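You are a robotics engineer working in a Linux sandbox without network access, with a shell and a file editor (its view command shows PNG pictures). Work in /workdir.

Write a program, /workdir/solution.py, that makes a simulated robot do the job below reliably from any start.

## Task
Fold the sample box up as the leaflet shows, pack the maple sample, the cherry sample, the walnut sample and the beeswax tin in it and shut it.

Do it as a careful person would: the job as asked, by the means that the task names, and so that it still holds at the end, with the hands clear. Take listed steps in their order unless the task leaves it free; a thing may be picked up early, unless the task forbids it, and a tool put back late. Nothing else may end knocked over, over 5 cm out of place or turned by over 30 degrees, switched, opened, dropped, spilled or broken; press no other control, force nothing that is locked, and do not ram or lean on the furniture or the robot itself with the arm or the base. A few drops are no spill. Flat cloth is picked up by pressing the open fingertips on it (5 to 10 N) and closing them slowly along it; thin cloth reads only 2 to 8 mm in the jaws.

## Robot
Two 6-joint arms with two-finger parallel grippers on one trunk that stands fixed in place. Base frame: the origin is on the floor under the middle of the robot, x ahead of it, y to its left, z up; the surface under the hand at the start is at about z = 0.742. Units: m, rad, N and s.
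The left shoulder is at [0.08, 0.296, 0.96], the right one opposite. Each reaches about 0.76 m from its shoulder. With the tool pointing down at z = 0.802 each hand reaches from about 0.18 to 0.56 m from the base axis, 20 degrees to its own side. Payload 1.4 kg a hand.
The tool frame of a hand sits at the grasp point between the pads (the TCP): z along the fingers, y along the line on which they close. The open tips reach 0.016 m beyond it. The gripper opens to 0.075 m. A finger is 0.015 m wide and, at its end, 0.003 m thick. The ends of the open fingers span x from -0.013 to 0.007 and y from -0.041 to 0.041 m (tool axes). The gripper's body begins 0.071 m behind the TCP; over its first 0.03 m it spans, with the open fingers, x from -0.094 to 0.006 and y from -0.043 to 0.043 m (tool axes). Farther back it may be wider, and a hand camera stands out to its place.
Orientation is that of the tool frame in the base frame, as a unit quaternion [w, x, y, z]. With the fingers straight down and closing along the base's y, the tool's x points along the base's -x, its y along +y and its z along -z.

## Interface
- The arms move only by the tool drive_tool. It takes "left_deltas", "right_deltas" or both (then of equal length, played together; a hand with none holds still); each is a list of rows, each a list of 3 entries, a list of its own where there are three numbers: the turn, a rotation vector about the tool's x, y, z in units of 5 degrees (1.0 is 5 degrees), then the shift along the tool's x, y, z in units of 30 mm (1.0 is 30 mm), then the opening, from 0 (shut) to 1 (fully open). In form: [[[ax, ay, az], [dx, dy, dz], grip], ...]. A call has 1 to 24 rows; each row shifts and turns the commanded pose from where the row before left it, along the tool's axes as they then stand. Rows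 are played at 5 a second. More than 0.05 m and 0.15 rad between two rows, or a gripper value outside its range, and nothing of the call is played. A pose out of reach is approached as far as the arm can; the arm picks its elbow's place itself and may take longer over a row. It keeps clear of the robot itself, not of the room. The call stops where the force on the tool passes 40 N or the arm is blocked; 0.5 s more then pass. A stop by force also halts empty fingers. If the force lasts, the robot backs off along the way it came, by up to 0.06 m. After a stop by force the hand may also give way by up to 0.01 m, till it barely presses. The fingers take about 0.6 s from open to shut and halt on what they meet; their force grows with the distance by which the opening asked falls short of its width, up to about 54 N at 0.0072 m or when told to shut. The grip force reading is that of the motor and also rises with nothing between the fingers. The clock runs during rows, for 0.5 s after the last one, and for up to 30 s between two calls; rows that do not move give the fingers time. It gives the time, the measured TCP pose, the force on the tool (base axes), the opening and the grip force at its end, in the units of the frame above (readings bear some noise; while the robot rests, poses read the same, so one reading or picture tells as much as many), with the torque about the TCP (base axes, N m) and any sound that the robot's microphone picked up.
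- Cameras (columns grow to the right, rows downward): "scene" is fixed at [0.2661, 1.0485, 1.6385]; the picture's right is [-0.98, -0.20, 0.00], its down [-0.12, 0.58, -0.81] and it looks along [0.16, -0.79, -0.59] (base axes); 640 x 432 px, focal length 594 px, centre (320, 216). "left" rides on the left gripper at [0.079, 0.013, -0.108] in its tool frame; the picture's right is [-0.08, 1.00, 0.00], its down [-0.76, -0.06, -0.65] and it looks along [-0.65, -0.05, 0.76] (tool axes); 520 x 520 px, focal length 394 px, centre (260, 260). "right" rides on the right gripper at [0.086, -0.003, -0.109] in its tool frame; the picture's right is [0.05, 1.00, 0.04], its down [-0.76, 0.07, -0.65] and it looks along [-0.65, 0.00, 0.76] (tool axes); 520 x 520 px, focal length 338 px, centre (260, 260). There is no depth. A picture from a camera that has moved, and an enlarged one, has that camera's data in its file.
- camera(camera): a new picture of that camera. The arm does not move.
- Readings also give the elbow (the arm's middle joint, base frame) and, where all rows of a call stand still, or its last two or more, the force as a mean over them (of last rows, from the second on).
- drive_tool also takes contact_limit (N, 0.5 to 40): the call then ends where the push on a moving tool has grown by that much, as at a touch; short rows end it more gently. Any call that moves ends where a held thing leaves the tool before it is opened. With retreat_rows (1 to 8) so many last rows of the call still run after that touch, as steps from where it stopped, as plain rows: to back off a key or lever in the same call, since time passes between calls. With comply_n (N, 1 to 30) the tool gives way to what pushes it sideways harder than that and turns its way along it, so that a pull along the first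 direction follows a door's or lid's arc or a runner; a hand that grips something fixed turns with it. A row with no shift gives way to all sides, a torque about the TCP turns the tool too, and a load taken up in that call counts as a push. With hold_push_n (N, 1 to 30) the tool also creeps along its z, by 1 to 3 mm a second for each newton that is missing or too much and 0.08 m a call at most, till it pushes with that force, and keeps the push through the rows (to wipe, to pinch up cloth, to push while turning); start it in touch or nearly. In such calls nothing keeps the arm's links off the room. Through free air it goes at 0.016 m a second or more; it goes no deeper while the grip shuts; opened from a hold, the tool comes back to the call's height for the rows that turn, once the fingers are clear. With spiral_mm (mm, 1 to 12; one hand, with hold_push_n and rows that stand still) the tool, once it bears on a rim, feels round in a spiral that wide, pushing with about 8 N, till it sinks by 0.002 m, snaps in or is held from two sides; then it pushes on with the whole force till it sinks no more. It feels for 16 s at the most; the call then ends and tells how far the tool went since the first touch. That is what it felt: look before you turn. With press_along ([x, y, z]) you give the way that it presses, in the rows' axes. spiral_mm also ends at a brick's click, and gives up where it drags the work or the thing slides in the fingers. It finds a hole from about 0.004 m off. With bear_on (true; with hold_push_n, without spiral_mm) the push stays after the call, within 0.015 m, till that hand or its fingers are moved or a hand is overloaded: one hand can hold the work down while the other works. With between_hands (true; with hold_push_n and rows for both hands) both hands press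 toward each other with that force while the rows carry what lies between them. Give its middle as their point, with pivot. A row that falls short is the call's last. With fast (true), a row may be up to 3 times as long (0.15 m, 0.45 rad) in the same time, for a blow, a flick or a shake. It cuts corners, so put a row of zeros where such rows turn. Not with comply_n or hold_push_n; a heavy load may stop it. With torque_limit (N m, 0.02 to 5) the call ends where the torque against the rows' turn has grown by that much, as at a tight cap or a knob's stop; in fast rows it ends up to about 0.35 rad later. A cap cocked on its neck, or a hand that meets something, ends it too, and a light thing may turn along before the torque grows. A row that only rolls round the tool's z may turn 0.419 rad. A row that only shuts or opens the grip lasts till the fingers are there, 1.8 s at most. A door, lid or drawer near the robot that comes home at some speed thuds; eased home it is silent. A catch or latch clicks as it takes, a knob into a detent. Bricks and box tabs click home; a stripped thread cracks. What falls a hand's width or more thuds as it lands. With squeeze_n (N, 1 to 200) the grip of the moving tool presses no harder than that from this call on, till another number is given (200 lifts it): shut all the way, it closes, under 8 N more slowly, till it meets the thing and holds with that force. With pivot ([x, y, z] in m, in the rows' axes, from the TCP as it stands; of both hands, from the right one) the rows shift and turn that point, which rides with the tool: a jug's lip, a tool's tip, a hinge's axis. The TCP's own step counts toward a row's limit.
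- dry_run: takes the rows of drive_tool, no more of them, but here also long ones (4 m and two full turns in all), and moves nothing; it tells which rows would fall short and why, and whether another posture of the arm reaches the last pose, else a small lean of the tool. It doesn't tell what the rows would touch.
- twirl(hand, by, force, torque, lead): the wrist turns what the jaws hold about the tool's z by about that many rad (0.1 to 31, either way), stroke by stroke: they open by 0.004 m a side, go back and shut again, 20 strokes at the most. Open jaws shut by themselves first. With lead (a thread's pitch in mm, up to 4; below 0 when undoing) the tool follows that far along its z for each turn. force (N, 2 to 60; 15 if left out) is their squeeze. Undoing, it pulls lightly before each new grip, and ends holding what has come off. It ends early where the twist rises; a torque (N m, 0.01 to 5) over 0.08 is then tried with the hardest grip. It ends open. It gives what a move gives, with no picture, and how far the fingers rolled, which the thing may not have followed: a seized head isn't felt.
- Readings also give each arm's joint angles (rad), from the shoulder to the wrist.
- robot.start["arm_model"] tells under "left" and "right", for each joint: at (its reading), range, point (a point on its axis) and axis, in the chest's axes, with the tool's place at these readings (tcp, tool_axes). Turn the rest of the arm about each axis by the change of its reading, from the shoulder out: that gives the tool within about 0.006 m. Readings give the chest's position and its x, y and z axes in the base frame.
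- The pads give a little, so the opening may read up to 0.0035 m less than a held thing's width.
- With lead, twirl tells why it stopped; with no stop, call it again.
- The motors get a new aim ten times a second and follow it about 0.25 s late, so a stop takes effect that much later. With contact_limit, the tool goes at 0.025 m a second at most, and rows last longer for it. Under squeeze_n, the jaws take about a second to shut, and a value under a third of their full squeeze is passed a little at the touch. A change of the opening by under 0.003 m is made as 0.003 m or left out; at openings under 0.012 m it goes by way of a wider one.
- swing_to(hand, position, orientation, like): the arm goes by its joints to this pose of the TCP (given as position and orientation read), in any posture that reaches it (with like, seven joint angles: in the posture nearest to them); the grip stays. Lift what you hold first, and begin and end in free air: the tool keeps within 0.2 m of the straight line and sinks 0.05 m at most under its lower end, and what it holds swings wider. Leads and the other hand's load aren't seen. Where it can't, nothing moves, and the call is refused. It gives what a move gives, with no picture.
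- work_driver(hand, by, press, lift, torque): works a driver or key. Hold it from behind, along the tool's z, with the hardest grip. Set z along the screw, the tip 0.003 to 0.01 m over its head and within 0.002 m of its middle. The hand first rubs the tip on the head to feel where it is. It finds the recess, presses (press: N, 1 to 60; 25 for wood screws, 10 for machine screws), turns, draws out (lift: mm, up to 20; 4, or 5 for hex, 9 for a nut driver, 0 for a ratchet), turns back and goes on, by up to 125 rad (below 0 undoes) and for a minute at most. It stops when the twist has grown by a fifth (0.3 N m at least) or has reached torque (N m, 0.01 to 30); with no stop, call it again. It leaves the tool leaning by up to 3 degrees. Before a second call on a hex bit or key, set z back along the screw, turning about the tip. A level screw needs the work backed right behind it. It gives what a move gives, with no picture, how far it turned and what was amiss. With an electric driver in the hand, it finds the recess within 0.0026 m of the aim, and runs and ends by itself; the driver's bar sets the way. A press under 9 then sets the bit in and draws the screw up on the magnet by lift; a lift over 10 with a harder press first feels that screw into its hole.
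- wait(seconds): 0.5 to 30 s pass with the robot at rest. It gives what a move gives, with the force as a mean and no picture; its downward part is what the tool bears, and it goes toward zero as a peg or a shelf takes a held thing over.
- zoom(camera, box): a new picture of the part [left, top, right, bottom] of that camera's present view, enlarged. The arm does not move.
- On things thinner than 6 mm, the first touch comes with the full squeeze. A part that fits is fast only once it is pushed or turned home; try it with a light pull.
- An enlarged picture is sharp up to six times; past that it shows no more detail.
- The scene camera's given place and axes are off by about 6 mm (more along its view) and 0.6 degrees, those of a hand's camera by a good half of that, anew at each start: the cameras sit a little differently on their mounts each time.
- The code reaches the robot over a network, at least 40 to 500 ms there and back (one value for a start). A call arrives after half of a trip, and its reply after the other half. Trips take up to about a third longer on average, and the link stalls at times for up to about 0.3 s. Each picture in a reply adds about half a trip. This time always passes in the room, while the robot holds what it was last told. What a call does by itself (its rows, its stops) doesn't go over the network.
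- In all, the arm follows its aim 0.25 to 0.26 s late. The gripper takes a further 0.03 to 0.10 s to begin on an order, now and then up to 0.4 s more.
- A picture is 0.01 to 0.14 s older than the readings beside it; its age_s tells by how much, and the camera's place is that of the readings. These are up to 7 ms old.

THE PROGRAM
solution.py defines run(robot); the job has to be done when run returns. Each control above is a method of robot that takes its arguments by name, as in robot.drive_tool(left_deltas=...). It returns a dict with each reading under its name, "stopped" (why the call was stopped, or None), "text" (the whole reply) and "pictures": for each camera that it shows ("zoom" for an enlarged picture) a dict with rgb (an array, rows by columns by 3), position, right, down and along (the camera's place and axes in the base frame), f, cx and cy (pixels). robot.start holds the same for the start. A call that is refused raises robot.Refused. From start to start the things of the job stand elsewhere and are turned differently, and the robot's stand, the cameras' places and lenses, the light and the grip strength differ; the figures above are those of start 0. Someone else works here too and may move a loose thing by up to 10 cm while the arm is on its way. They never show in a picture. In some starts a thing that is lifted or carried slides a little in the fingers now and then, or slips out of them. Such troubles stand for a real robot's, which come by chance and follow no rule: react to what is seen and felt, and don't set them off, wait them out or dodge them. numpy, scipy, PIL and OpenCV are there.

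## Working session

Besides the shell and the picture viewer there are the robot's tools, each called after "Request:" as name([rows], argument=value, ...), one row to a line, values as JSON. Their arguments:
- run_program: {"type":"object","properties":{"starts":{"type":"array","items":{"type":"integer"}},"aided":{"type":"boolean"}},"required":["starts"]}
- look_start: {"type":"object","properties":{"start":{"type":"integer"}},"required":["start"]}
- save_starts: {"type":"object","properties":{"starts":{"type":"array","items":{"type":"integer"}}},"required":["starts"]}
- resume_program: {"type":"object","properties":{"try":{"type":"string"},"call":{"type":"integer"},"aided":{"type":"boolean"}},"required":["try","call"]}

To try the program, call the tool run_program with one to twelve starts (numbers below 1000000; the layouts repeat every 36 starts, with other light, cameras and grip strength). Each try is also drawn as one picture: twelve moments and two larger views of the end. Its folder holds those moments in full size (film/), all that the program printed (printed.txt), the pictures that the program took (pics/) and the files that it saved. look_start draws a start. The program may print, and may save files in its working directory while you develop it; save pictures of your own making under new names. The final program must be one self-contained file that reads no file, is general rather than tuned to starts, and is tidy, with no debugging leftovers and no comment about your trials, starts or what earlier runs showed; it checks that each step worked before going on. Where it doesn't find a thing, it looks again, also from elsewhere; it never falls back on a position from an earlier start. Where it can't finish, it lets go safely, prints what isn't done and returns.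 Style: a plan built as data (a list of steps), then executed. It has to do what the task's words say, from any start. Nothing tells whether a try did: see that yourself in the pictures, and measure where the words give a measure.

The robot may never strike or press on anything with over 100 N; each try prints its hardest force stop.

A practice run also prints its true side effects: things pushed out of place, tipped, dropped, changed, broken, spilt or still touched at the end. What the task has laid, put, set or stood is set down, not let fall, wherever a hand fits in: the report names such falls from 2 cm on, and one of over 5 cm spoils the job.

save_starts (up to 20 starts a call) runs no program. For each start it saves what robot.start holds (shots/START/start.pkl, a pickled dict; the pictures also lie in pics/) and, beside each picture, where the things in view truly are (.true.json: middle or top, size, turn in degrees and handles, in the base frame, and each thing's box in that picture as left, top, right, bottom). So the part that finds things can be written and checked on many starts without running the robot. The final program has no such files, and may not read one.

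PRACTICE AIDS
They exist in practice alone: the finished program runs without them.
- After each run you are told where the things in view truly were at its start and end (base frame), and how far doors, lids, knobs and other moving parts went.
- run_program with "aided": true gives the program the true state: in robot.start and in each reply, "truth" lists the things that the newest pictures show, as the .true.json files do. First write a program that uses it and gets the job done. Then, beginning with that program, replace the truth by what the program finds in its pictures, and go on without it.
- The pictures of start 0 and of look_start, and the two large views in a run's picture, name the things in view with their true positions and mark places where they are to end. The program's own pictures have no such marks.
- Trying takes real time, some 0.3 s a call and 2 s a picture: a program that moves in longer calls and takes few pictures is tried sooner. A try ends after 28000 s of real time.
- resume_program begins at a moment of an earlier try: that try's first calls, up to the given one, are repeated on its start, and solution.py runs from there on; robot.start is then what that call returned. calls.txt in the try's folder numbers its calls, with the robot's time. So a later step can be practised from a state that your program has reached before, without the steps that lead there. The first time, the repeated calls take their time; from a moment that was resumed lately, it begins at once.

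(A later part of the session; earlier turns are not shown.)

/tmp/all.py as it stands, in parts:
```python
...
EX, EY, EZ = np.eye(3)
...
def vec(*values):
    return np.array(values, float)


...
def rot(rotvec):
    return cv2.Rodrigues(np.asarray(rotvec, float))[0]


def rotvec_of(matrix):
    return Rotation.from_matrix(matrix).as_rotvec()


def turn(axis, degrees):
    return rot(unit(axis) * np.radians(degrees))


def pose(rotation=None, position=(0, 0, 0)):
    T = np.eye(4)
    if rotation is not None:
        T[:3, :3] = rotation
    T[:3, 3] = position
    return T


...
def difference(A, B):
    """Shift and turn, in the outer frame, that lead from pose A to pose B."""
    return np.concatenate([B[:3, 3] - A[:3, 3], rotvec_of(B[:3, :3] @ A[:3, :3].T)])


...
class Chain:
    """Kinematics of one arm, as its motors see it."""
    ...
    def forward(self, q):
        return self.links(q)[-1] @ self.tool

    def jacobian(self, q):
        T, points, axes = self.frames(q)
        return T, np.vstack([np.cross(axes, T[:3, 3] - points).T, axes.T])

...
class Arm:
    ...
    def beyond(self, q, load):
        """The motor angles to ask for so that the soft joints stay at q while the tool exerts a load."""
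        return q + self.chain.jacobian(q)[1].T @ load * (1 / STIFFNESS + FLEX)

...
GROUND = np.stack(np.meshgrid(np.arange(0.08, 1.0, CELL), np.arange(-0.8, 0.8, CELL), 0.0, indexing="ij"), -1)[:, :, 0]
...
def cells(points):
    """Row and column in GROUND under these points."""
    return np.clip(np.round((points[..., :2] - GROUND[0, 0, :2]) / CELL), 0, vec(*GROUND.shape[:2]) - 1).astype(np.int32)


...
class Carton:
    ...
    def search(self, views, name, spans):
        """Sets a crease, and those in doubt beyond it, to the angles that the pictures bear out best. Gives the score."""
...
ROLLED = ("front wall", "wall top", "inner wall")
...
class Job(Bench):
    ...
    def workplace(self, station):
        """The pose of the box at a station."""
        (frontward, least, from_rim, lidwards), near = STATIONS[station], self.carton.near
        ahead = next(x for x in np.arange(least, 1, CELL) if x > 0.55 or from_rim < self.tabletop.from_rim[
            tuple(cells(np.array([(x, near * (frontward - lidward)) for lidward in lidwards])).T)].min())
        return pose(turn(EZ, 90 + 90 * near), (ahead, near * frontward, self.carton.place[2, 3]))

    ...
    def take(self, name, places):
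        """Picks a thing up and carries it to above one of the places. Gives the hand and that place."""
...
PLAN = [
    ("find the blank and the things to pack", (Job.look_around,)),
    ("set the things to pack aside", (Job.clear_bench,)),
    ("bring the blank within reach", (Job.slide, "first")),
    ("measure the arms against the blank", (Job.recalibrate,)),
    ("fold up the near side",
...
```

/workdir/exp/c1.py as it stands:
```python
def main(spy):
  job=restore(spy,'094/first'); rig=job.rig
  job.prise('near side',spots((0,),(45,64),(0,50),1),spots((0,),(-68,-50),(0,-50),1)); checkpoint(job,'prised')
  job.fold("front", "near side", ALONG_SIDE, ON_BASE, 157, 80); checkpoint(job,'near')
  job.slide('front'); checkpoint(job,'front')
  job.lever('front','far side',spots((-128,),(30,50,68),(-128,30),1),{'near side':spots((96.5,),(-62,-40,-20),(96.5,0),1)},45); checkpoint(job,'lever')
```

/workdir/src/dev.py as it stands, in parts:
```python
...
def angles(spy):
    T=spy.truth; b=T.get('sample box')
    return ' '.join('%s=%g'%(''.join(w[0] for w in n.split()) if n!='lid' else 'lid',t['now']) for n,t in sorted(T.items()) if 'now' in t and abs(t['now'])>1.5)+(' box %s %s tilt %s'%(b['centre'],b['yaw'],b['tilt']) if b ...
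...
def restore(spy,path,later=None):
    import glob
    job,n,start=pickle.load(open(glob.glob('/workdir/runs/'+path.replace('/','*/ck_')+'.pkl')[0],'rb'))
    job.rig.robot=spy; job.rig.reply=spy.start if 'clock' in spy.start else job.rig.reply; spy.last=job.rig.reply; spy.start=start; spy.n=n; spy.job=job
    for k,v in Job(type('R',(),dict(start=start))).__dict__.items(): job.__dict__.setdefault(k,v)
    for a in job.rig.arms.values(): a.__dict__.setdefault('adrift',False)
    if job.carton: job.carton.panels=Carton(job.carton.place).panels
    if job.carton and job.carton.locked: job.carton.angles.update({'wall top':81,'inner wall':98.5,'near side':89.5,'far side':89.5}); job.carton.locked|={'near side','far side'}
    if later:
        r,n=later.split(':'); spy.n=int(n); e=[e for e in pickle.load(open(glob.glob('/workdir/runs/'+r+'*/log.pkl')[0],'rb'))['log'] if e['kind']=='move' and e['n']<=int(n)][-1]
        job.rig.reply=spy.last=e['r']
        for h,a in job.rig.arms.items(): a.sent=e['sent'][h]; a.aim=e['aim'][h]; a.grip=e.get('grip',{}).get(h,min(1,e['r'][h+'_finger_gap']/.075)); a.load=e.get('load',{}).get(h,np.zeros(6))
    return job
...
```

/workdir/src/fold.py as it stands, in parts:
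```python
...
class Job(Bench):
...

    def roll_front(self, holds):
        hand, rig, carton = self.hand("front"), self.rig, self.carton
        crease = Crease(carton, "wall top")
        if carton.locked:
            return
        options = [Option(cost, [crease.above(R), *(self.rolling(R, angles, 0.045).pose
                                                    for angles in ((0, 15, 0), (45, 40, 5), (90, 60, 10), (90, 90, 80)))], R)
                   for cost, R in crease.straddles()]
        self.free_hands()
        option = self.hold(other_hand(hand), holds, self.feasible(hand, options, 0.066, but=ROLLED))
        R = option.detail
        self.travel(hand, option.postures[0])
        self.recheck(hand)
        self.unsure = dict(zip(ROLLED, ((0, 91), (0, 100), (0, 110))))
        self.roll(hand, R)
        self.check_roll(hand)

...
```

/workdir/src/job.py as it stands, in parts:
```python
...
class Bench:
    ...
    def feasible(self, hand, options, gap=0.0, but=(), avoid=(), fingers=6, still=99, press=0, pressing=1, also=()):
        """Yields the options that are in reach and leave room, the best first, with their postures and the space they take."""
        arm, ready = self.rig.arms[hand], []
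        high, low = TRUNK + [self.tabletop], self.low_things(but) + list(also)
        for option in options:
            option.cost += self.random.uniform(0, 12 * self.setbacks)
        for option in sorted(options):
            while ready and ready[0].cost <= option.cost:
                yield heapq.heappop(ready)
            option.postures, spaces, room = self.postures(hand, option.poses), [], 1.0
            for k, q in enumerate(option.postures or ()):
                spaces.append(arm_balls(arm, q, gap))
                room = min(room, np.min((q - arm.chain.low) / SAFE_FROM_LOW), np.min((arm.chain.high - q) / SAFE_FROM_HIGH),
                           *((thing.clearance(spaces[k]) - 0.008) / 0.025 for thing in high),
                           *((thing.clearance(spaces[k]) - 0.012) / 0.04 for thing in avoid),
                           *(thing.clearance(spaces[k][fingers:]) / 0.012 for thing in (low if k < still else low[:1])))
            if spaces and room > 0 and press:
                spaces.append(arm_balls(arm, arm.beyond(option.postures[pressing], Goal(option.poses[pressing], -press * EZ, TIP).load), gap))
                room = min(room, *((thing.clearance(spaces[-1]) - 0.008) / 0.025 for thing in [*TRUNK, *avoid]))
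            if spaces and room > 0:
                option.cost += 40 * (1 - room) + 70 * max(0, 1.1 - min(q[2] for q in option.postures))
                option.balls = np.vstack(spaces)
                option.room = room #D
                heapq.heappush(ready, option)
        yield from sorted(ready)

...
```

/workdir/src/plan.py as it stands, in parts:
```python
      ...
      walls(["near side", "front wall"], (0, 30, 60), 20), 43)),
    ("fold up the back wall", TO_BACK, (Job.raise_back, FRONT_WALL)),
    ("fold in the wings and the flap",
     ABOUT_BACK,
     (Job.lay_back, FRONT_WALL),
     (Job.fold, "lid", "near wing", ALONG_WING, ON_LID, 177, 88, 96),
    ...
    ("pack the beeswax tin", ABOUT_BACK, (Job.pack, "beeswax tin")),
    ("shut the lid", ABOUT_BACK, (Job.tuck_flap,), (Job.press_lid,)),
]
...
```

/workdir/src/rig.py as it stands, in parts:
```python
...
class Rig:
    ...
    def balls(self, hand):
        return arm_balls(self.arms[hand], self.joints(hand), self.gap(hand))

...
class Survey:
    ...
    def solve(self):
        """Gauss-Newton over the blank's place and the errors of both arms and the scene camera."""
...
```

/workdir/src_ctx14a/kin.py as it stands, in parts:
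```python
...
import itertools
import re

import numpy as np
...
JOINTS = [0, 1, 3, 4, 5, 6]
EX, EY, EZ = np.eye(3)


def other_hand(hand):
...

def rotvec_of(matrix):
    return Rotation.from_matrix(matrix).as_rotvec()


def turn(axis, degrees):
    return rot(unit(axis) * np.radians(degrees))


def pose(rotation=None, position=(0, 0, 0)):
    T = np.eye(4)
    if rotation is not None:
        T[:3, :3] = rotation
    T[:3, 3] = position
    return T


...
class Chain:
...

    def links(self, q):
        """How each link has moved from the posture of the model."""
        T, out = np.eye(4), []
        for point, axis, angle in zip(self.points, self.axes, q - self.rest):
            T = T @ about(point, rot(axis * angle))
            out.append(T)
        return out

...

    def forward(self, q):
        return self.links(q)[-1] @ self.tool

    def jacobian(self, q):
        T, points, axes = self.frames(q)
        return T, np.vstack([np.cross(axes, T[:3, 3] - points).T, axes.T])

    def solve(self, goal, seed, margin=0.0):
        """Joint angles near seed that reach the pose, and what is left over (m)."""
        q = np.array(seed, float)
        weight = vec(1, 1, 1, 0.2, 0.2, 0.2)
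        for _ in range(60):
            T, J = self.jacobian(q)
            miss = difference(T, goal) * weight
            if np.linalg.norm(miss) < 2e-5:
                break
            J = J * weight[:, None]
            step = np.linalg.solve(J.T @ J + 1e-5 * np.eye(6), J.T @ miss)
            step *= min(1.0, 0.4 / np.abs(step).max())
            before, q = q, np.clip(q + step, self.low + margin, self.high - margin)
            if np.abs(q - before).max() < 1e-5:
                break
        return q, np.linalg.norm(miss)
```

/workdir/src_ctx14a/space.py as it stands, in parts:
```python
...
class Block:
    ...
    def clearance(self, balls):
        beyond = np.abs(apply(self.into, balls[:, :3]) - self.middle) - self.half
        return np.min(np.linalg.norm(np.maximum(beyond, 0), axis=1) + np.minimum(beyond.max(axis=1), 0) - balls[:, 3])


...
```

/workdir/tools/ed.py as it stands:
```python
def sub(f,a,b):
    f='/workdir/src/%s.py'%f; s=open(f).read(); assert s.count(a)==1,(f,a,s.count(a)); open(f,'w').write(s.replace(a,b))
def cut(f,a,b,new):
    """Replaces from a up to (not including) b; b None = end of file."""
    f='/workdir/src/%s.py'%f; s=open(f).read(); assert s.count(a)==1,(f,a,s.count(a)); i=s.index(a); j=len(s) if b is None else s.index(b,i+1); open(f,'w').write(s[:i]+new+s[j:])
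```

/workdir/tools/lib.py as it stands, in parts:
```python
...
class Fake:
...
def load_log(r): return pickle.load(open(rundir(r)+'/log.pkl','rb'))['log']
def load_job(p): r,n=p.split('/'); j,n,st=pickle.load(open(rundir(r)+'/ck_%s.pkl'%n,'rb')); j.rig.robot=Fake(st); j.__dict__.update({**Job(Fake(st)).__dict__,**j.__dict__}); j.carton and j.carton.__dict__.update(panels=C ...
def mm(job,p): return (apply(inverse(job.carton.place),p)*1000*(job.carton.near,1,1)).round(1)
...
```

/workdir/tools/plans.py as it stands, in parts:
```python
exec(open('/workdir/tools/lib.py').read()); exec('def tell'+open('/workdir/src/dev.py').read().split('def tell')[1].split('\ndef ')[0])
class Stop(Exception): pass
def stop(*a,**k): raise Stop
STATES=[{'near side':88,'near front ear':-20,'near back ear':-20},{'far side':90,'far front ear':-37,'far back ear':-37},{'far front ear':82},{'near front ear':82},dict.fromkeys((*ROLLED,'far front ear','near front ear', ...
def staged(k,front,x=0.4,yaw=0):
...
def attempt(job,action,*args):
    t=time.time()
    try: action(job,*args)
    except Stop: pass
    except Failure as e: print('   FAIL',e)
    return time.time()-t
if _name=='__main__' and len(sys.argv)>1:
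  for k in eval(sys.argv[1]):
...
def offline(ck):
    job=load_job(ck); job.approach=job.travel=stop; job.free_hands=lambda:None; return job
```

Request:
run_program(starts=[39,43,55,38], aided=true)

```text
start 39: the program ran to its end; ended at 482 s after 205 calls; force stops 0; side effects: none; picture: runs/118_start39/film.png
truly, at the start (base frame, m): sample box middle [0.487, -0.193, 0.746], turned 19.0 degrees; maple sample middle [0.481, 0.333, 0.754], turned 123.0 degrees; sample box inside top [0.486, -0.191, 0.748], turned 19.0 degrees; cherry sample middle [0.578, 0.221, 0.754], turned -177.0 degrees; walnut sample middle [0.741, 0.145, 0.754], turned -32.0 degrees; beeswax tin middle [0.567, -0.548, 0.755], turned 15.0 degrees; sample box left side middle [0.371, -0.233, 0.746], turned to 0.0 degrees (shut 90.0, open 0.0); sample box left front ear middle [0.406, -0.335, 0.746], turned to -0.0 degrees (shut 90.0, open 0.0); sample box left back ear middle [0.336, -0.132, 0.746], turned to 0.0 degrees (shut 90.0, open 0.0); sample box front wall middle [0.522, -0.295, 0.746], turned to -0.0 degrees (shut 90.0, open 0.0); sample box back wall middle [0.452, -0.092, 0.746], turned to -0.0 degrees (shut 90.0, open 0.0); sample box wall top middle [0.531, -0.322, 0.746], turned to -0.0 degrees (shut 90.0, open 0.0); sample box left lid wing middle [0.312, -0.029, 0.746], turned to 0.0 degrees (shut 90.0, open 0.0); sample box inner wall middle [0.54, -0.349, 0.746], turned to -0.0 degrees (shut 90.0, open 0.0); sample box lid middle [0.418, 0.005, 0.746], turned to 0.0 degrees (shut 90.0, open 0.0); sample box right side middle [0.602, -0.153, 0.746], turned to 0.0 degrees (shut 90.0, open 0.0)
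truly, at the end (base frame, m): sample box middle [0.455, -0.069, 0.746], turned 1.0 degrees; maple sample middle [0.336, 0.432, 0.754], turned -180.0 degrees; sample box inside top [0.455, -0.068, 0.748], turned 1.0 degrees; cherry sample middle [0.373, 0.504, 0.754], turned 180.0 degrees; walnut sample middle [0.476, 0.433, 0.754], turned -1.0 degrees; beeswax tin middle [0.314, -0.345, 0.755], turned -45.0 degrees; sample box left side middle [0.333, -0.072, 0.746], turned to 0.0 degrees (shut 90.0, open 0.0); sample box front wall middle [0.457, -0.177, 0.746], turned to 0.0 degrees (shut 90.0, open 0.0); sample box left front ear middle [0.335, -0.18, 0.746], turned to 0.0 degrees (shut 90.0, open 0.0); sample box wall top middle [0.458, -0.206, 0.746], turned to 0.0 degrees (shut 90.0, open 0.0); sample box back wall middle [0.452, 0.038, 0.746], turned to -0.0 degrees (shut 90.0, open 0.0); sample box left back ear middle [0.33, 0.034, 0.746], turned to 0.0 degrees (shut 90.0, open 0.0); sample box inner wall middle [0.459, -0.234, 0.746], turned to -0.0 degrees (shut 90.0, open 0.0); sample box right side middle [0.577, -0.066, 0.746], turned to 0.0 degrees (shut 90.0, open 0.0); sample box right front ear middle [0.579, -0.174, 0.746], turned to 0.0 degrees (shut 90.0, open 0.0); sample box right back ear middle [0.574, 0.04, 0.746], turned to 0.0 degrees (shut 90.0, open 0.0)
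truly, parts that move: sample box left side turns from 90 (shut) to 0 (open) degrees: 0 at the start, 0 to 0 on the way, 0 at the end; sample box left front ear turns from 90 (shut) to 0 (open) degrees: -0 at the start, -0 to -0 on the way, 0 at the end; sample box left back ear turns from 90 (shut) to 0 (open) degrees: 0 at the start, 0 to 0 on the way, 0 at the end; sample box front wall turns from 90 (shut) to 0 (open) degrees: -0 at the start, -0 to -0 on the way, 0 at the end; sample box back wall turns from 90 (shut) to 0 (open) degrees: -0 at the start, -0 to -0 on the way, -0 at the end; sample box wall top turns from 90 (shut) to 0 (open) degrees: -0 at the start, -0 to -0 on the way, 0 at the end; sample box left lid wing turns from 90 (shut) to 0 (open) degrees: 0 at the start, 0 to 0.1 on the way, 0.1 at the end; sample box inner wall turns from 90 (shut) to 0 (open) degrees: -0 at the start, -0 to -0 on the way, -0 at the end
[205] trouble:  box [0.455, -0.069, 0.746] 1.0 tilt 0
CHECKPOINT t4.7 call 205 clock 476.6
GAVE UP

start 43: the program ran to its end; ended at 428 s after 206 calls; force stops 0; side effects: none; picture: runs/118_start43/film.png
truly, at the start (base frame, m): sample box middle [0.484, 0.225, 0.734], turned 144.0 degrees; maple sample middle [0.347, 0.43, 0.742], turned -136.0 degrees; sample box inside top [0.483, 0.224, 0.736], turned 144.0 degrees; cherry sample middle [0.612, 0.532, 0.742], turned -171.0 degrees; walnut sample middle [0.709, 0.421, 0.742], turned 30.0 degrees; beeswax tin middle [0.542, -0.229, 0.743], turned -176.0 degrees; sample box lid flap middle [0.304, -0.023, 0.734], turned to 0.0 degrees (shut 90.0, open 0.0); sample box lid middle [0.361, 0.056, 0.734], turned to 0.0 degrees (shut 90.0, open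 0.0); sample box right side middle [0.385, 0.297, 0.734], turned to 0.0 degrees (shut 90.0, open 0.0); sample box right lid wing middle [0.269, 0.119, 0.734], turned to 0.0 degrees (shut 90.0, open 0.0); sample box right front ear middle [0.449, 0.384, 0.734], turned to -0.0 degrees (shut 90.0, open 0.0); sample box left lid wing middle [0.449, -0.012, 0.734], turned to 0.0 degrees (shut 90.0, open 0.0); sample box right back ear middle [0.323, 0.211, 0.734], turned to 0.0 degrees (shut 90.0, open 0.0); sample box back wall middle [0.421, 0.138, 0.734], turned to -0.0 degrees (shut 90.0, open 0.0); sample box front wall middle [0.547, 0.312, 0.734], turned to -0.0 degrees (shut 90.0, open 0.0); sample box wall top middle [0.564, 0.335, 0.734], turned to -0.0 degrees (shut 90.0, open 0.0)
truly, at the end (base frame, m): sample box middle [0.485, 0.069, 0.734], turned 180.0 degrees; maple sample middle [0.347, 0.43, 0.742], turned -136.0 degrees; sample box inside top [0.485, 0.068, 0.736], turned 180.0 degrees; beeswax tin middle [0.387, -0.426, 0.743], turned -176.0 degrees; sample box right front ear middle [0.363, 0.178, 0.734], turned to 0.0 degrees (shut 90.0, open 0.0); sample box right side middle [0.362, 0.07, 0.734], turned to 0.1 degrees (shut 90.0, open 0.0); sample box front wall middle [0.485, 0.177, 0.734], turned to 0.0 degrees (shut 90.0, open 0.0); sample box wall top middle [0.486, 0.206, 0.734], turned to 0.0 degrees (shut 90.0, open 0.0); sample box inner wall middle [0.486, 0.234, 0.734], turned to -0.0 degrees (shut 90.0, open 0.0); sample box right back ear middle [0.362, -0.036, 0.734], turned to 0.0 degrees (shut 90.0, open 0.0); sample box back wall middle [0.484, -0.038, 0.734], turned to -0.0 degrees (shut 90.0, open 0.0); sample box left front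 ear middle [0.607, 0.176, 0.734], turned to 0.0 degrees (shut 90.0, open 0.0); sample box left side middle [0.607, 0.069, 0.734], turned to 0.0 degrees (shut 90.0, open 0.0); sample box right lid wing middle [0.371, -0.142, 0.734], turned to 0.0 degrees (shut 90.0, open 0.0); sample box left back ear middle [0.606, -0.038, 0.734], turned to 0.0 degrees (shut 90.0, open 0.0); sample box lid middle [0.483, -0.14, 0.734], turned to 0.0 degrees (shut 90.0, open 0.0)
truly, parts that move: sample box lid flap turns from 90 (shut) to 0 (open) degrees: 0 at the start, 0 to 0.1 on the way, 0.1 at the end; sample box lid turns from 90 (shut) to 0 (open) degrees: 0 at the start, 0 to 0 on the way, 0 at the end; sample box right side turns from 90 (shut) to 0 (open) degrees: 0 at the start, 0 to 0.1 on the way, 0.1 at the end; sample box right lid wing turns from 90 (shut) to 0 (open) degrees: 0 at the start, 0 to 0 on the way, 0 at the end; sample box right front ear turns from 90 (shut) to 0 (open) degrees: -0 at the start, -0 to -0 on the way, 0 at the end; sample box left lid wing turns from 90 (shut) to 0 (open) degrees: 0 at the start, 0 to 0 on the way, 0 at the end; sample box right back ear turns from 90 (shut) to 0 (open) degrees: 0 at the start, 0 to 0 on the way, 0 at the end; sample box back wall turns from 90 (shut) to 0 (open) degrees: -0 at the start, -0 to -0 on the way, -0 at the end
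206] trouble:  box [0.485, 0.069, 0.734] 180.0 tilt 0
CHECKPOINT t4.7 call 206 clock 425.0
GAVE UP

start 55: the program ran to its end; ended at 375 s after 192 calls; force stops 0; side effects: none; picture: runs/118_start55/film.png
truly, at the start (base frame, m): sample box middle [0.365, -0.087, 0.733], turned 173.0 degrees; maple sample middle [0.531, 0.121, 0.74], turned 163.0 degrees; sample box inside top [0.365, -0.089, 0.734], turned 173.0 degrees; cherry sample middle [0.289, 0.231, 0.74], turned 69.0 degrees; walnut sample middle [0.573, 0.2, 0.74], turned -39.0 degrees; beeswax tin middle [0.364, -0.462, 0.74], turned -58.0 degrees; sample box back wall middle [0.351, -0.194, 0.733], turned to -0.0 degrees (shut 90.0, open 0.0); sample box right back ear middle [0.23, -0.178, 0.733], turned to 0.0 degrees (shut 90.0, open 0.0); sample box right side middle [0.244, -0.072, 0.733], turned to 0.0 degrees (shut 90.0, open 0.0); sample box lid middle [0.338, -0.295, 0.733], turned to 0.0 degrees (shut 90.0, open 0.0); sample box right lid wing middle [0.227, -0.284, 0.733], turned to 0.0 degrees (shut 90.0, open 0.0); sample box left back ear middle [0.472, -0.209, 0.733], turned to 0.0 degrees (shut 90.0, open 0.0); sample box front wall middle [0.379, 0.019, 0.733], turned to -0.0 degrees (shut 90.0, open 0.0); sample box right front ear middle [0.258, 0.035, 0.733], turned to -0.0 degrees (shut 90.0, open 0.0); sample box left side middle [0.486, -0.103, 0.733], turned to 0.0 degrees (shut 90.0, open 0.0); sample box wall top middle [0.382, 0.048, 0.733], turned to -0.0 degrees (shut 90.0, open 0.0)
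truly, at the end (base frame, m): sample box middle [0.445, 0.065, 0.733], turned 179.0 degrees; maple sample middle [0.362, 0.414, 0.74], turned -180.0 degrees; sample box inside top [0.445, 0.063, 0.734], turned 179.0 degrees; cherry sample middle [0.337, 0.343, 0.74], turned 180.0 degrees; walnut sample middle [0.47, 0.343, 0.74], turned 0.0 degrees; beeswax tin middle [0.364, -0.462, 0.74], turned -58.0 degrees; sample box right side middle [0.323, 0.066, 0.733], turned to 0.0 degrees (shut 90.0, open 0.0); sample box right back ear middle [0.322, -0.04, 0.733], turned to 0.0 degrees (shut 90.0, open 0.0); sample box front wall middle [0.447, 0.172, 0.733], turned to 0.1 degrees (shut 90.0, open 0.0); sample box wall top middle [0.447, 0.201, 0.733], turned to -0.0 degrees (shut 90.0, open 0.0); sample box back wall middle [0.444, -0.042, 0.733], turned to -0.0 degrees (shut 90.0, open 0.0); sample box inner wall middle [0.447, 0.23, 0.733], turned to 0.1 degrees (shut 90.0, open 0.0); sample box left side middle [0.568, 0.064, 0.733], turned to 0.0 degrees (shut 90.0, open 0.0); sample box right lid wing middle [0.331, -0.146, 0.733], turned to 0.1 degrees (shut 90.0, open 0.0); sample box left front ear middle [0.569, 0.171, 0.733], turned to 0.0 degrees (shut 90.0, open 0.0); sample box lid middle [0.443, -0.144, 0.733], turned to 0.0 degrees (shut 90.0, open 0.0)
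truly, parts that move: sample box back wall turns from 90 (shut) to 0 (open) degrees: -0 at the start, -0 to -0 on the way, -0 at the end; sample box right back ear turns from 90 (shut) to 0 (open) degrees: 0 at the start, 0 to 0 on the way, 0 at the end; sample box right side turns from 90 (shut) to 0 (open) degrees: 0 at the start, 0 to 0 on the way, 0 at the end; sample box lid turns from 90 (shut) to 0 (open) degrees: 0 at the start, 0 to 0 on the way, 0 at the end; sample box right lid wing turns from 90 (shut) to 0 (open) degrees: 0 at the start, 0 to 0.1 on the way, 0.1 at the end; sample box left back ear turns from 90 (shut) to 0 (open) degrees: 0 at the start, 0 to 0 on the way, 0 at the end; sample box front wall turns from 90 (shut) to 0 (open) degrees: -0 at the start, -0 to 0.1 on the way, 0.1 at the end; sample box right front ear turns from 90 (shut) to 0 (open) degrees: -0 at the start, -0 to -0 on the way, 0 at the end
192] trouble:  box [0.445, 0.065, 0.733] 179.0 tilt 0
CHECKPOINT t4.7 call 192 clock 372.1
GAVE UP

start 38: the program ran to its end; ended at 472 s after 227 calls; force stops 0; side effects: none; picture: runs/118_start38/film.png
truly, at the start (base frame, m): sample box middle [0.441, -0.019, 0.737], turned -159.0 degrees; maple sample middle [0.522, 0.287, 0.744], turned 90.0 degrees; sample box inside top [0.442, -0.02, 0.739], turned -159.0 degrees; cherry sample middle [0.386, 0.282, 0.744], turned -52.0 degrees; walnut sample middle [0.685, 0.321, 0.744], turned 93.0 degrees; beeswax tin middle [0.312, -0.243, 0.745], turned -84.0 degrees; sample box inner wall middle [0.383, 0.135, 0.737], turned to -0.0 degrees (shut 90.0, open 0.0); sample box right side middle [0.327, -0.062, 0.737], turned to 0.0 degrees (shut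 90.0, open 0.0); sample box wall top middle [0.393, 0.109, 0.737], turned to -0.0 degrees (shut 90.0, open 0.0); sample box right back ear middle [0.365, -0.162, 0.737], turned to 0.0 degrees (shut 90.0, open 0.0); sample box front wall middle [0.403, 0.082, 0.737], turned to -0.0 degrees (shut 90.0, open 0.0); sample box right front ear middle [0.289, 0.039, 0.737], turned to -0.0 degrees (shut 90.0, open 0.0); sample box back wall middle [0.479, -0.119, 0.737], turned to -0.0 degrees (shut 90.0, open 0.0); sample box left front ear middle [0.517, 0.125, 0.737], turned to -0.0 degrees (shut 90.0, open 0.0); sample box right lid wing middle [0.412, -0.257, 0.737], turned to 0.0 degrees (shut 90.0, open 0.0); sample box lid middle [0.515, -0.214, 0.737], turned to 0.0 degrees (shut 90.0, open 0.0)
truly, at the end (base frame, m): sample box middle [0.436, 0.064, 0.737], turned -178.0 degrees; maple sample middle [0.335, 0.411, 0.744], turned 180.0 degrees; sample box inside top [0.436, 0.062, 0.739], turned -178.0 degrees; cherry sample middle [0.336, 0.34, 0.744], turned 0.0 degrees; walnut sample middle [0.468, 0.337, 0.744], turned -1.0 degrees; beeswax tin middle [0.282, -0.398, 0.745], turned -56.0 degrees; sample box right front ear middle [0.311, 0.168, 0.737], turned to 0.0 degrees (shut 90.0, open 0.0); sample box wall top middle [0.432, 0.2, 0.737], turned to 0.1 degrees (shut 90.0, open 0.0); sample box inner wall middle [0.431, 0.228, 0.737], turned to -0.0 degrees (shut 90.0, open 0.0); sample box front wall middle [0.433, 0.171, 0.737], turned to 0.0 degrees (shut 90.0, open 0.0); sample box right side middle [0.314, 0.061, 0.737], turned to 0.0 degrees (shut 90.0, open 0.0); sample box left front ear middle [0.555, 0.175, 0.737], turned to 0.0 degrees (shut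 90.0, open 0.0); sample box left side middle [0.558, 0.067, 0.737], turned to 0.0 degrees (shut 90.0, open 0.0); sample box right back ear middle [0.317, -0.046, 0.737], turned to 0.0 degrees (shut 90.0, open 0.0); sample box back wall middle [0.439, -0.043, 0.737], turned to -0.0 degrees (shut 90.0, open 0.0); sample box left back ear middle [0.561, -0.039, 0.737], turned to 0.0 degrees (shut 90.0, open 0.0)
truly, parts that move: sample box inner wall turns from 90 (shut) to 0 (open) degrees: -0 at the start, -0 to -0 on the way, -0 at the end; sample box right side turns from 90 (shut) to 0 (open) degrees: 0 at the start, 0 to 0 on the way, 0 at the end; sample box wall top turns from 90 (shut) to 0 (open) degrees: -0 at the start, -0 to 0.1 on the way, 0.1 at the end; sample box right back ear turns from 90 (shut) to 0 (open) degrees: 0 at the start, 0 to 0 on the way, 0 at the end; sample box front wall turns from 90 (shut) to 0 (open) degrees: -0 at the start, -0 to -0 on the way, 0 at the end; sample box right front ear turns from 90 (shut) to 0 (open) degrees: -0 at the start, -0 to -0 on the way, 0 at the end; sample box back wall turns from 90 (shut) to 0 (open) degrees: -0 at the start, -0 to -0 on the way, -0 at the end; sample box left front ear turns from 90 (shut) to 0 (open) degrees: -0 at the start, -0 to -0 on the way, 0 at the end
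27] trouble:  box [0.436, 0.064, 0.737] -178.0 tilt 0
CHECKPOINT t4.7 call 227 clock 469.0
GAVE UP
```

```bash
cd /workdir && ./outs 'Trouble|TROUBLE|GAVE|ALL DONE|Error|Abort' 220
```

```text
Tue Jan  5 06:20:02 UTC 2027
== /workdir/runs/118_start38
Trouble at the step 'fold up the near side': the hands have no room to work together.
   TROUBLE at call 188 prise>team  box [0.436, 0.064, 0.737] -178.0 tilt 0
Trouble at the step 'fold up the near side': the hands have no room to work together.
   TROUBLE at call 200 prise>team  box [0.436, 0.064, 0.737] -178.0 tilt 0
Trouble at the step 'fold up the near side': the hands have no room to work together.
   TROUBLE at call 212 prise>team  box [0.436, 0.064, 0.737] -178.0 tilt 0
Trouble at the step 'fold up the near side': the hands have no room to work together.
   TROUBLE at call 224 prise>team  box [0.436, 0.064, 0.737] -178.0 tilt 0
GAVE UP
== /workdir/runs/118_start39
Trouble at the step 'fold up the near side': the hands have no room to work together.
   TROUBLE at call 166 prise>team  box [0.455, -0.069, 0.746] 1.0 tilt 0
Trouble at the step 'fold up the near side': the hands have no room to work together.
   TROUBLE at call 178 prise>team  box [0.455, -0.069, 0.746] 1.0 tilt 0
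Trouble at the step 'fold up the near side': the hands have no room to work together.
   TROUBLE at call 190 prise>team  box [0.455, -0.069, 0.746] 1.0 tilt 0
Trouble at the step 'fold up the near side': the hands have no room to work together.
   TROUBLE at call 202 prise>team  box [0.455, -0.069, 0.746] 1.0 tilt 0
GAVE UP
== /workdir/runs/118_start43
Trouble at the step 'fold up the near side': the hands have no room to work together.
   TROUBLE at call 167 prise>team  box [0.485, 0.069, 0.734] 180.0 tilt 0
Trouble at the step 'fold up the near side': the hands have no room to work together.
   TROUBLE at call 179 prise>team  box [0.485, 0.069, 0.734] 180.0 tilt 0
Trouble at the step 'fold up the near side': the hands have no room to work together.
   TROUBLE at call 191 prise>team  box [0.485, 0.069, 0.734] 180.0 tilt 0
Trouble at the step 'fold up the near side': the hands have no room to work together.
   TROUBLE at call 203 prise>team  box [0.485, 0.069, 0.734] 180.0 tilt 0
GAVE UP
== /workdir/runs/118_start55
Trouble at the step 'fold up the near side': the hands have no room to work together.
   TROUBLE at call 153 prise>team  box [0.445, 0.065, 0.733] 179.0 tilt 0
Trouble at the step 'fold up the near side': the hands have no room to work together.
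   TROUBLE at call 165 prise>team  box [0.445, 0.065, 0.733] 179.0 tilt 0
Trouble at the step 'fold up the near side': the hands have no room to work together.
   TROUBLE at call 177 prise>team  box [0.445, 0.065, 0.733] 179.0 tilt 0
Trouble at the step 'fold up the near side': the hands have no room to work together.
   TROUBLE at call 189 prise>team  box [0.445, 0.065, 0.733] 179.0 tilt 0
GAVE UP
```

```bash
cd /workdir && grep -h -A3 "STEP 4\|work cost" runs/097*/printed.txt | head -12 | cut -c1-200; cat > /tmp/t.py <<'EOF'
_n='x'; exec(open('/workdir/tools/plans.py').read().replace("if _name=='__main__'","if 0"))
j=offline('094/first'); print(j.carton.place[:2,3],[a.mount[:3,3] for a in j.rig.arms.values()]); print(attempt(j,*PLAN[4][2]))
for s in (39,43,55,38):
    j=offline('118_start%d/m3.0'%s); print(s,j.carton.place[:2,3],[a.mount[:3,3] for a in j.rig.arms.values()])
    for fr in (-.04,0,.035,.07):
      for x in (.42,.45,.49,.53):
        j.carton.place=pose(turn(EZ,90+90*j.carton.near),(x,j.carton.near*fr,j.carton.place[2,3])); print(fr,x); attempt(j,*PLAN[4][2])
    break
EOF
python3 /tmp/t.py
```

```text
   work cost 29 room 0.66 at (116 -68 0) lean 21 z (-8 34) q (10 16 126 35 69 99) q3>95  
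   hold cost 31 room 1.00 at (116 64 1) lean 30 z (-8 -50) q (44 23 111 20 68 -43) q3>110 apart 34 total 60 
  [180] watch  fit 566/574 moved [-2.  1.] 0.0 err [-6. -1.  3.] tilt 0
    touch l aim [155.5  64.    1. ] is [156.3  64.2   1.9] F [0.3 0.9 2.3] push [-0.1 -0.2 -0.4] g62.9
--
   work cost 14 room 1.00 at (121 -68 -1) lean 10 z (0 17) q (16 15 122 40 79 105) q3>108  
   hold cost 26 room 1.00 at (0 40 2) lean 20 z (-11 -32) q (33 54 71 35 77 37) q3>67 apart 34 total 39 
  [206] watch  fit 379/384 moved [1. 2.] -0.0 err [-6. -1.  3.] tilt 0
    60 r aim [123.6 -68.   30.3] is [128.  -69.   28.4] F [ 4.7  0.2 -1.9] push [-4.1 -0.1  1. ] g45.8
--
   work cost 33 room 1.00 at (98 -62 28) lean 11 z (-6 17) q (21 3 136 33 81 110) q3>89  0.6
   hold cost 17 room 1.00 at (-128 30 2) lean 20 z (-27 -21) q (32 57 66 33 87 83) q3>63 apart 34 total 50 
[ 0.46 -0.07] [array([ 0.09,  0.01, -0.11]), array([ 0.08, -0.01, -0.1 ])]
   FAIL the hands have no room to work together
0.0046503543853759766
39 [ 0.45 -0.07] [array([ 0.09,  0.01, -0.11]), array([ 0.08, -0.01, -0.1 ])]
-0.04 0.42
   FAIL the hands have no room to work together
-0.04 0.45
   FAIL the hands have no room to work together
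-0.04 0.49
   FAIL the hands have no room to work together
-0.04 0.53
   FAIL the hands have no room to work together
0 0.42
   FAIL the hands have no room to work together
0 0.45
   FAIL the hands have no room to work together
0 0.49
   FAIL the hands have no room to work together
0 0.53
   FAIL the hands have no room to work together
0.035 0.42
   FAIL the hands have no room to work together
0.035 0.45
   FAIL the hands have no room to work together
0.035 0.49
   FAIL the hands have no room to work together
0.035 0.53
   FAIL the hands have no room to work together
0.07 0.42
   FAIL the hands have no room to work together
0.07 0.45
   FAIL the hands have no room to work together
0.07 0.49
   FAIL the hands have no room to work together
0.07 0.53
   FAIL the hands have no room to work together
```

```bash
cd /workdir && cat > /tmp/e.py <<'EOF'
exec(open('/workdir/tools/ed.py').read())
sub('job','''        arm, ready = self.rig.arms[hand], []
''','''        arm, options, ready = self.rig.arms[hand], list(options), []
''')
EOF
python3 /tmp/e.py; cat > tools/allplans.py <<'EOF'
# allplans.py "checkpoints" "edges" N [regex]: plans each move offline at its station with random offsets
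exec(open('/workdir/tools/plans.py').read().replace("if _name=='__main__'","if 0"))
import io,contextlib
AFTER={'prise near side':{'near side':22},'fold near side':{'near side':84,'near front ear':-25,'near back ear':-25},'lever far side':{'far side':17},
'fold far side':{'far side':90,'far front ear':-37,'far back ear':-37,'near side':80},'tuck far front ear':{'far front ear':82,'near side':88},'tuck near front ear':{'near front ear':82},'lever wall top':{'wall top':18},
'roll_front':dict(zip((*ROLLED,'far front ear','near front ear','near side','far side'),(89.5,81,98.5,*[89.5]*4))),'nip far back ear':{'far back ear':90},'nip near back ear':{'near back ear':90},
'lever flap':{'flap':17},'lever near wing':{'near wing':17},'lever far wing':{'far wing':17},'raise_back':{'back wall':39,'lid':5},'lay_back':{'back wall':3,'lid':0},'fold near wing':{'near wing':92},'fold far wing':{'far wing':92},'fold flap':{'flap':47},'hoist back wall':{'back wall':18,'lid':3},'tuck_flap':{'back wall':88,'lid':90,'flap':88}}
def main(cks,edges,N,rx=''):
  R=np.random.default_rng(0); res={}
  for ck in cks:
    for edge in edges:
      j=offline(ck); j.park=j.set_gap=lambda *a:None; j.lies_at=lambda *a:False; station='first'; c=j.carton
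      if edge:
        x=GROUND[...,0]; j.tabletop.from_rim=np.maximum(x-edge,0); j.tabletop.from_leaflet=np.maximum(edge+.42-x,0)
      else: edge=round(.4-j.tabletop.from_rim[tuple(cells(np.array([[.4,0]])).T)][0],2)
      for words,*moves in PLAN[4:]:
        for a,*args in moves:
          key=' '.join([a.__name__]+[x for x in args if isinstance(x,str) and x not in('front','lid') or a==Job.haul and isinstance(x,str)])
          if a==Job.slide: continue
          if re.search(rx,key) and not (a==Job.haul and args[0]==station):
            for k in range(N):
              w=.015 if station=='first' else .02; d=R.uniform(-1,1,3)*(w*.7,w*.7,4*w*.8)*(k>0); c.place=j.workplace(station)@pose(None,(0,.07,0))@pose(rot(EZ*d[2]),(d[0],d[1],0))@pose(None,(0,-.07,0))
              o=io.StringIO()
              with contextlib.redirect_stdout(o): t=attempt(j,a,*args)
              o=o.getvalue(); cost=re.findall(r'total (\d+)',o) or re.findall(r'cost (\d+)',o)
              res.setdefault(key,[]).append((ck[9:11],edge,None if 'FAIL' in o else int(cost[-1]) if cost else -1,t))
          if a==Job.haul: station=args[0]
          c.angles.update(AFTER.get(key,{}))
          if key=='roll_front': c.locked={*ROLLED}
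  for key,v in res.items():
    g={}
    for s,e,cst,t in v: g.setdefault((s,e),[]).append(cst)
    print('%-22s'%key,' | '.join('%s'%('X'*x.count(None)+str(max([y for y in x if y is not None],default=''))) for x in g.values()),' tmax %.0f'%max(x[3] for x in v))
  print(list(g))
main(*[eval(a) for a in sys.argv[1:]])
EOF
export OMP_NUM_THREADS=1; (python3 tools/allplans.py "['118_start39/m3.0','118_start43/m3.0']" "[0,.2,.31,.344]" 4 > /tmp/a1 2>&1 & python3 tools/allplans.py "['118_start55/m3.0','118_start38/m3.0']" "[0,.2,.31,.344]" 4 > /tmp/a2 2>&1; wait); cat /tmp/a1 /tmp/a2
```

```text
Still running in the background as job /tmp/bash_jobs.1000/f9d95fb18579 (pid 16829).
```

```bash
cat /tmp/a1 /tmp/a2; ps aux | grep allplans | head
```

```text
agent    16855  0.0  0.0   4320  2648 ?        S    06:44   0:00 grep allplans
```

```bash
cd /workdir; cat /tmp/a1 /tmp/a2; pkill -f allplans; sleep 1; python3 - <<'EOF'
s=open('tools/allplans.py').read()
s=s.replace("          if a==Job.haul: station","          if key in res and re.search(rx,key): print(key,res[key][-N:],file=open('/tmp/progress','a'))\n          if a==Job.haul: station")
open('tools/allplans.py','w').write(s)
EOF
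export OMP_NUM_THREADS=1; rm -f /tmp/progress; (timeout 150 python3 -m cProfile -o /tmp/prof tools/allplans.py "['118_start43/m3.0']" "[0]" 1 > /tmp/a1 2>&1 & timeout 150 python3 tools/allplans.py "['118_start55/m3.0','118_start38/m3.0']" "[0]" 1 > /tmp/a2 2>&1; wait); cat /tmp/a1 /tmp/a2; python3 -c "
import pstats; pstats.Stats('/tmp/prof').sort_stats('cumtime').print_stats(16)" | tail -20 | cut -c1-150
```

```text
Traceback (most recent call last):
  File "tools/allplans.py", line 36, in <module>
    main(*[eval(a) for a in sys.argv[1:]])
    ~~~~^^^^^^^^^^^^^^^^^^^^^^^^^^^^^^^^^^
  File "tools/allplans.py", line 12, in main
    j=offline(ck); j.park=j.set_gap=lambda *a:None; j.lies_at=lambda *a:False; station='first'; c=j.carton
  File "<string>", line 24, in offline
  File "<string>", line 44, in load_job

   ncalls  tottime  percall  cumtime  percall filename:lineno(function)
    528/1    0.008    0.000    0.591    0.591 {built-in method builtins.exec}
        1    0.000    0.000    0.591    0.591 tools/allplans.py:1(<module>)
   645/10    0.004    0.000    0.531    0.053 <frozen importlib._bootstrap>:1349(_find_and_load)
   643/10    0.003    0.000    0.530    0.053 <frozen importlib._bootstrap>:1304(_find_and_load_unlocked)
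   615/11    0.002    0.000    0.529    0.048 <frozen importlib._bootstrap>:911(_load_unlocked)
   502/11    0.001    0.000    0.528    0.048 <frozen importlib._bootstrap_external>:1017(exec_module)
  1517/19    0.007    0.000    0.527    0.028 <frozen importlib._bootstrap>:480(_call_with_frames_removed)
        1    0.000    0.000    0.497    0.497 /tmp/all.py:1(<module>)
  510/102    0.001    0.000    0.295    0.003 {built-in method builtins.__import__}
  508/229    0.001    0.000    0.290    0.001 <frozen importlib._bootstrap>:1398(_handle_fromlist)
    91/61    0.000    0.000    0.223    0.004 <frozen importlib._bootstrap_external>:1323(exec_module)
    91/61    0.016    0.000    0.219    0.004 {built-in method _imp.exec_dynamic}
8314/7599    0.002    0.000    0.138    0.000 {built-in method builtins.hasattr}
```

```bash
cut -c1-100 /tmp/progress; ps aux | grep -c allplans
```

```text
prise near side [('55', np.float32(0.18), 62, 1.1731173992156982)]
fold near side [('55', np.float32(0.18), 40, 18.12459444999695)]
haul front [('55', np.float32(0.18), 2, 0.02042531967163086)]
lever far side [('55', np.float32(0.18), 49, 18.260978937149048)]
fold far side [('55', np.float32(0.18), 39, 15.034695625305176)]
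fold near side [('55', np.float32(0.18), 34, 11.516668558120728)]
haul front [('55', np.float32(0.18), 2, 0.02042531967163086)]
tuck far front ear [('55', np.float32(0.18), 6, 1.997861623764038)]
tuck near front ear [('55', np.float32(0.18), 4, 1.4699759483337402)]
haul front [('55', np.float32(0.18), 2, 0.02042531967163086)]
lever wall top [('55', np.float32(0.18), 90, 27.241618871688843)]
roll_front [('55', np.float32(0.18), 24, 4.464252471923828)]
haul back [('55', np.float32(0.18), 0, 0.03142189979553223)]
nip far back ear [('55', np.float32(0.18), 6, 0.37882447242736816)]
nip near back ear [('55', np.float32(0.18), 7, 0.550858736038208)]
haul back [('55', np.float32(0.18), 0, 0.03142189979553223)]
lever flap [('55', np.float32(0.18), 59, 22.25618815422058)]
haul wing [('55', np.float32(0.18), 0, 0.029428720474243164)]
lever near wing [('55', np.float32(0.18), 18, 3.403606414794922)]
haul back [('55', np.float32(0.18), 0, 0.027856826782226562)]
lever far wing [('55', np.float32(0.18), 59, 4.329224586486816)]
haul back [('55', np.float32(0.18), 0, 0.027856826782226562)]
raise_back [('55', np.float32(0.18), 9, 0.5227549076080322)]
haul back [('55', np.float32(0.18), 0, 0.027856826782226562)]
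lay_back [('55', np.float32(0.18), 0, 0.9375429153442383)]
1
```

```bash
cd /workdir && cat > /tmp/e.py <<'EOF'
exec(open('/workdir/tools/ed.py').read())
cut('kin','def rotvec_of(matrix):','def turn(','''def rotvec_of(matrix):
    (xx, xy, xz), (yx, yy, yz), (zx, zy, zz) = matrix.tolist()
    skew, cosine = (zy - yz, xz - zx, yx - xy), xx + yy + zz - 1
    if cosine < -1.9:
        return Rotation.from_matrix(matrix).as_rotvec()
    sine = math.hypot(*skew) + 1e-300
    return np.array(skew) * (math.atan2(sine, cosine) / sine)


def cross(a, b):
    """Cross products, row by row."""
    return a.take((1, 2, 0), -1) * b.take((2, 0, 1), -1) - a.take((2, 0, 1), -1) * b.take((1, 2, 0), -1)


''')
sub('kin','import re\n','import math\nimport re\n')
sub('kin','''    T = np.eye(4)
    if rotation''','''    T = IDENTITY.copy()
    if rotation''')
sub('kin','EX, EY, EZ = np.eye(3)\n','EX, EY, EZ = np.eye(3)\nIDENTITY = np.eye(4)\n')
cut('kin','''
    def links(self, q):''','    def forward(self','''        self.spins = np.zeros((6, 4, 4))
        self.spins[:, :3, :3] = np.cross(np.eye(3), self.axes[:, None])
        self.spins[:, :3, 3] = np.cross(self.points, self.axes)
        self.lines = np.stack([np.c_[self.points, np.ones(6)], np.c_[self.axes, np.zeros(6)]], -1)

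    def links(self, q):
        """How each link has moved from the posture of the model."""
        angles = (q - self.rest)[:, None, None]
        links = IDENTITY + np.sin(angles) * self.spins + (1 - np.cos(angles)) * self.spins @ self.spins
        for k in range(1, 6):
            links[k] = links[k - 1].dot(links[k])
        return links

    def frames(self, q):
        """The tool's pose, and a point and the direction of each joint's axis."""
        links = self.links(q)
        lines = links @ self.lines
        return links[-1] @ self.tool, lines[:, :3, 0], lines[:, :3, 1]

''')
sub('kin','np.vstack([np.cross(axes, T[:3, 3] - points).T, axes.T])','np.concatenate([cross(axes, T[:3, 3] - points).T, axes.T])')
cut('kin','''        q = np.array(seed, float)
        weight''',None,'''        q, low, high = np.array(seed, float), self.low + margin, self.high - margin
        weight, damping = vec(1, 1, 1, 0.2, 0.2, 0.2), 1e-5 * np.eye(6)
        for _ in range(30):
            T, J = self.jacobian(q)
            miss = difference(T, goal) * weight
            if miss @ miss < 4e-10:
                break
            J = J * weight[:, None]
            step = np.linalg.solve(J.T @ J + damping, J.T @ miss)
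            before, q = q, (q + step * min(1.0, 0.4 / abs(step).max())).clip(low, high)
            if abs(q - before).max() < 1e-5:
                break
        return q, math.hypot(*miss)
''')
sub('space','''        return np.min(np.linalg.norm(np.maximum(beyond, 0), axis=1) + np.minimum(beyond.max(axis=1), 0) - balls[:, 3])''',
'''        return (np.sqrt((np.maximum(beyond, 0) ** 2).sum(axis=1)) + np.minimum(beyond.max(axis=1), 0) - balls[:, 3]).min()''')
EOF
python3 /tmp/e.py; python3 - <<'EOF'
for f,a in (('/workdir/tools/lib.py',"j.rig.robot=Fake(st); "),('/workdir/src/dev.py',"job.rig.robot=spy; job.rig.reply=spy.start")):
    s=open(f).read(); assert s.count(a)==1
    s=s.replace(a,("[a.__dict__.update(chain=Chain(st,h)) for h,a in j.rig.arms.items()]; " if 'lib' in f else "[a.__dict__.update(chain=Chain(start,h)) for h,a in job.rig.arms.items()]; ")+a); open(f,'w').write(s)
EOF
cat > /tmp/t.py <<'EOF'
exec(open('/workdir/tools/plans.py').read().replace("if _name=='__main__'","if 0"))
import cProfile,pstats
j=offline('118_start55/m3.0'); j.carton.angles['near side']=22
print(attempt(j,*PLAN[4][3]))
p=cProfile.Profile(); p.enable(); attempt(j,*PLAN[4][3]); p.disable(); pstats.Stats(p).sort_stats('cumtime').print_stats(22)
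EOF
OMP_NUM_THREADS=1 timeout 100 python3 /tmp/t.py | cut -c1-130 | grep -v '^$'
```

```text
   work cost 14 room 1.00 at (119 -68 4) lean 10 z (-0 17) q (17 13 130 34 78 111) q3>115  
   hold cost 26 room 1.00 at (-4 38 3) lean 20 z (-11 -32) q (33 54 73 35 77 37) q3>70 apart 33 total 40 
5.435006618499756
   work cost 14 room 1.00 at (119 -68 4) lean 10 z (-0 17) q (17 13 130 34 78 111) q3>115  
   hold cost 26 room 1.00 at (-4 38 3) lean 20 z (-11 -32) q (33 54 73 35 77 37) q3>70 apart 33 total 40 
         3405367 function calls in 7.524 seconds
   Ordered by: cumulative time
   List reduced from 183 to 22 due to restriction <22>
   ncalls  tottime  percall  cumtime  percall filename:lineno(function)
        1    0.002    0.002    7.524    7.524 <string>:11(attempt)
        1    0.000    0.000    7.522    7.522 /tmp/all.py:2007(fold)
        1    0.008    0.008    7.509    7.509 /tmp/all.py:1389(hold)
        1    0.026    0.026    7.299    7.299 /tmp/all.py:1358(team)
      387    0.053    0.000    4.913    0.013 /tmp/all.py:1326(feasible)
      732    0.016    0.000    3.007    0.004 /tmp/all.py:1314(postures)
     1937    0.034    0.000    2.961    0.002 /tmp/all.py:438(solve)
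    10621    0.883    0.000    2.353    0.000 /tmp/all.py:782(clearance)
     4720    0.362    0.000    2.167    0.000 /tmp/all.py:142(solve)
    10621    1.286    0.000    1.286    0.000 {built-in method scipy.spatial._distance_pybind.cdist_euclidean}
     7002    0.254    0.000    0.934    0.000 /tmp/all.py:407(frames)
    28483    0.121    0.000    0.886    0.000 /tmp/all.py:138(jacobian)
    42487    0.154    0.000    0.851    0.000 /tmp/all.py:129(frames)
    38584    0.367    0.000    0.842    0.000 /tmp/all.py:771(clearance)
    47207    0.618    0.000    0.774    0.000 /tmp/all.py:121(links)
     2282    0.148    0.000    0.756    0.000 /tmp/all.py:752(arm_balls)
    35739    0.026    0.000    0.743    0.000 /tmp/all.py:1341(<genexpr>)
     4720    0.006    0.000    0.631    0.000 /tmp/all.py:423(tool)
   183830    0.402    0.000    0.402    0.000 {method 'reduce' of 'numpy.ufunc' objects}
    27920    0.133    0.000    0.263    0.000 /tmp/all.py:90(difference)
```

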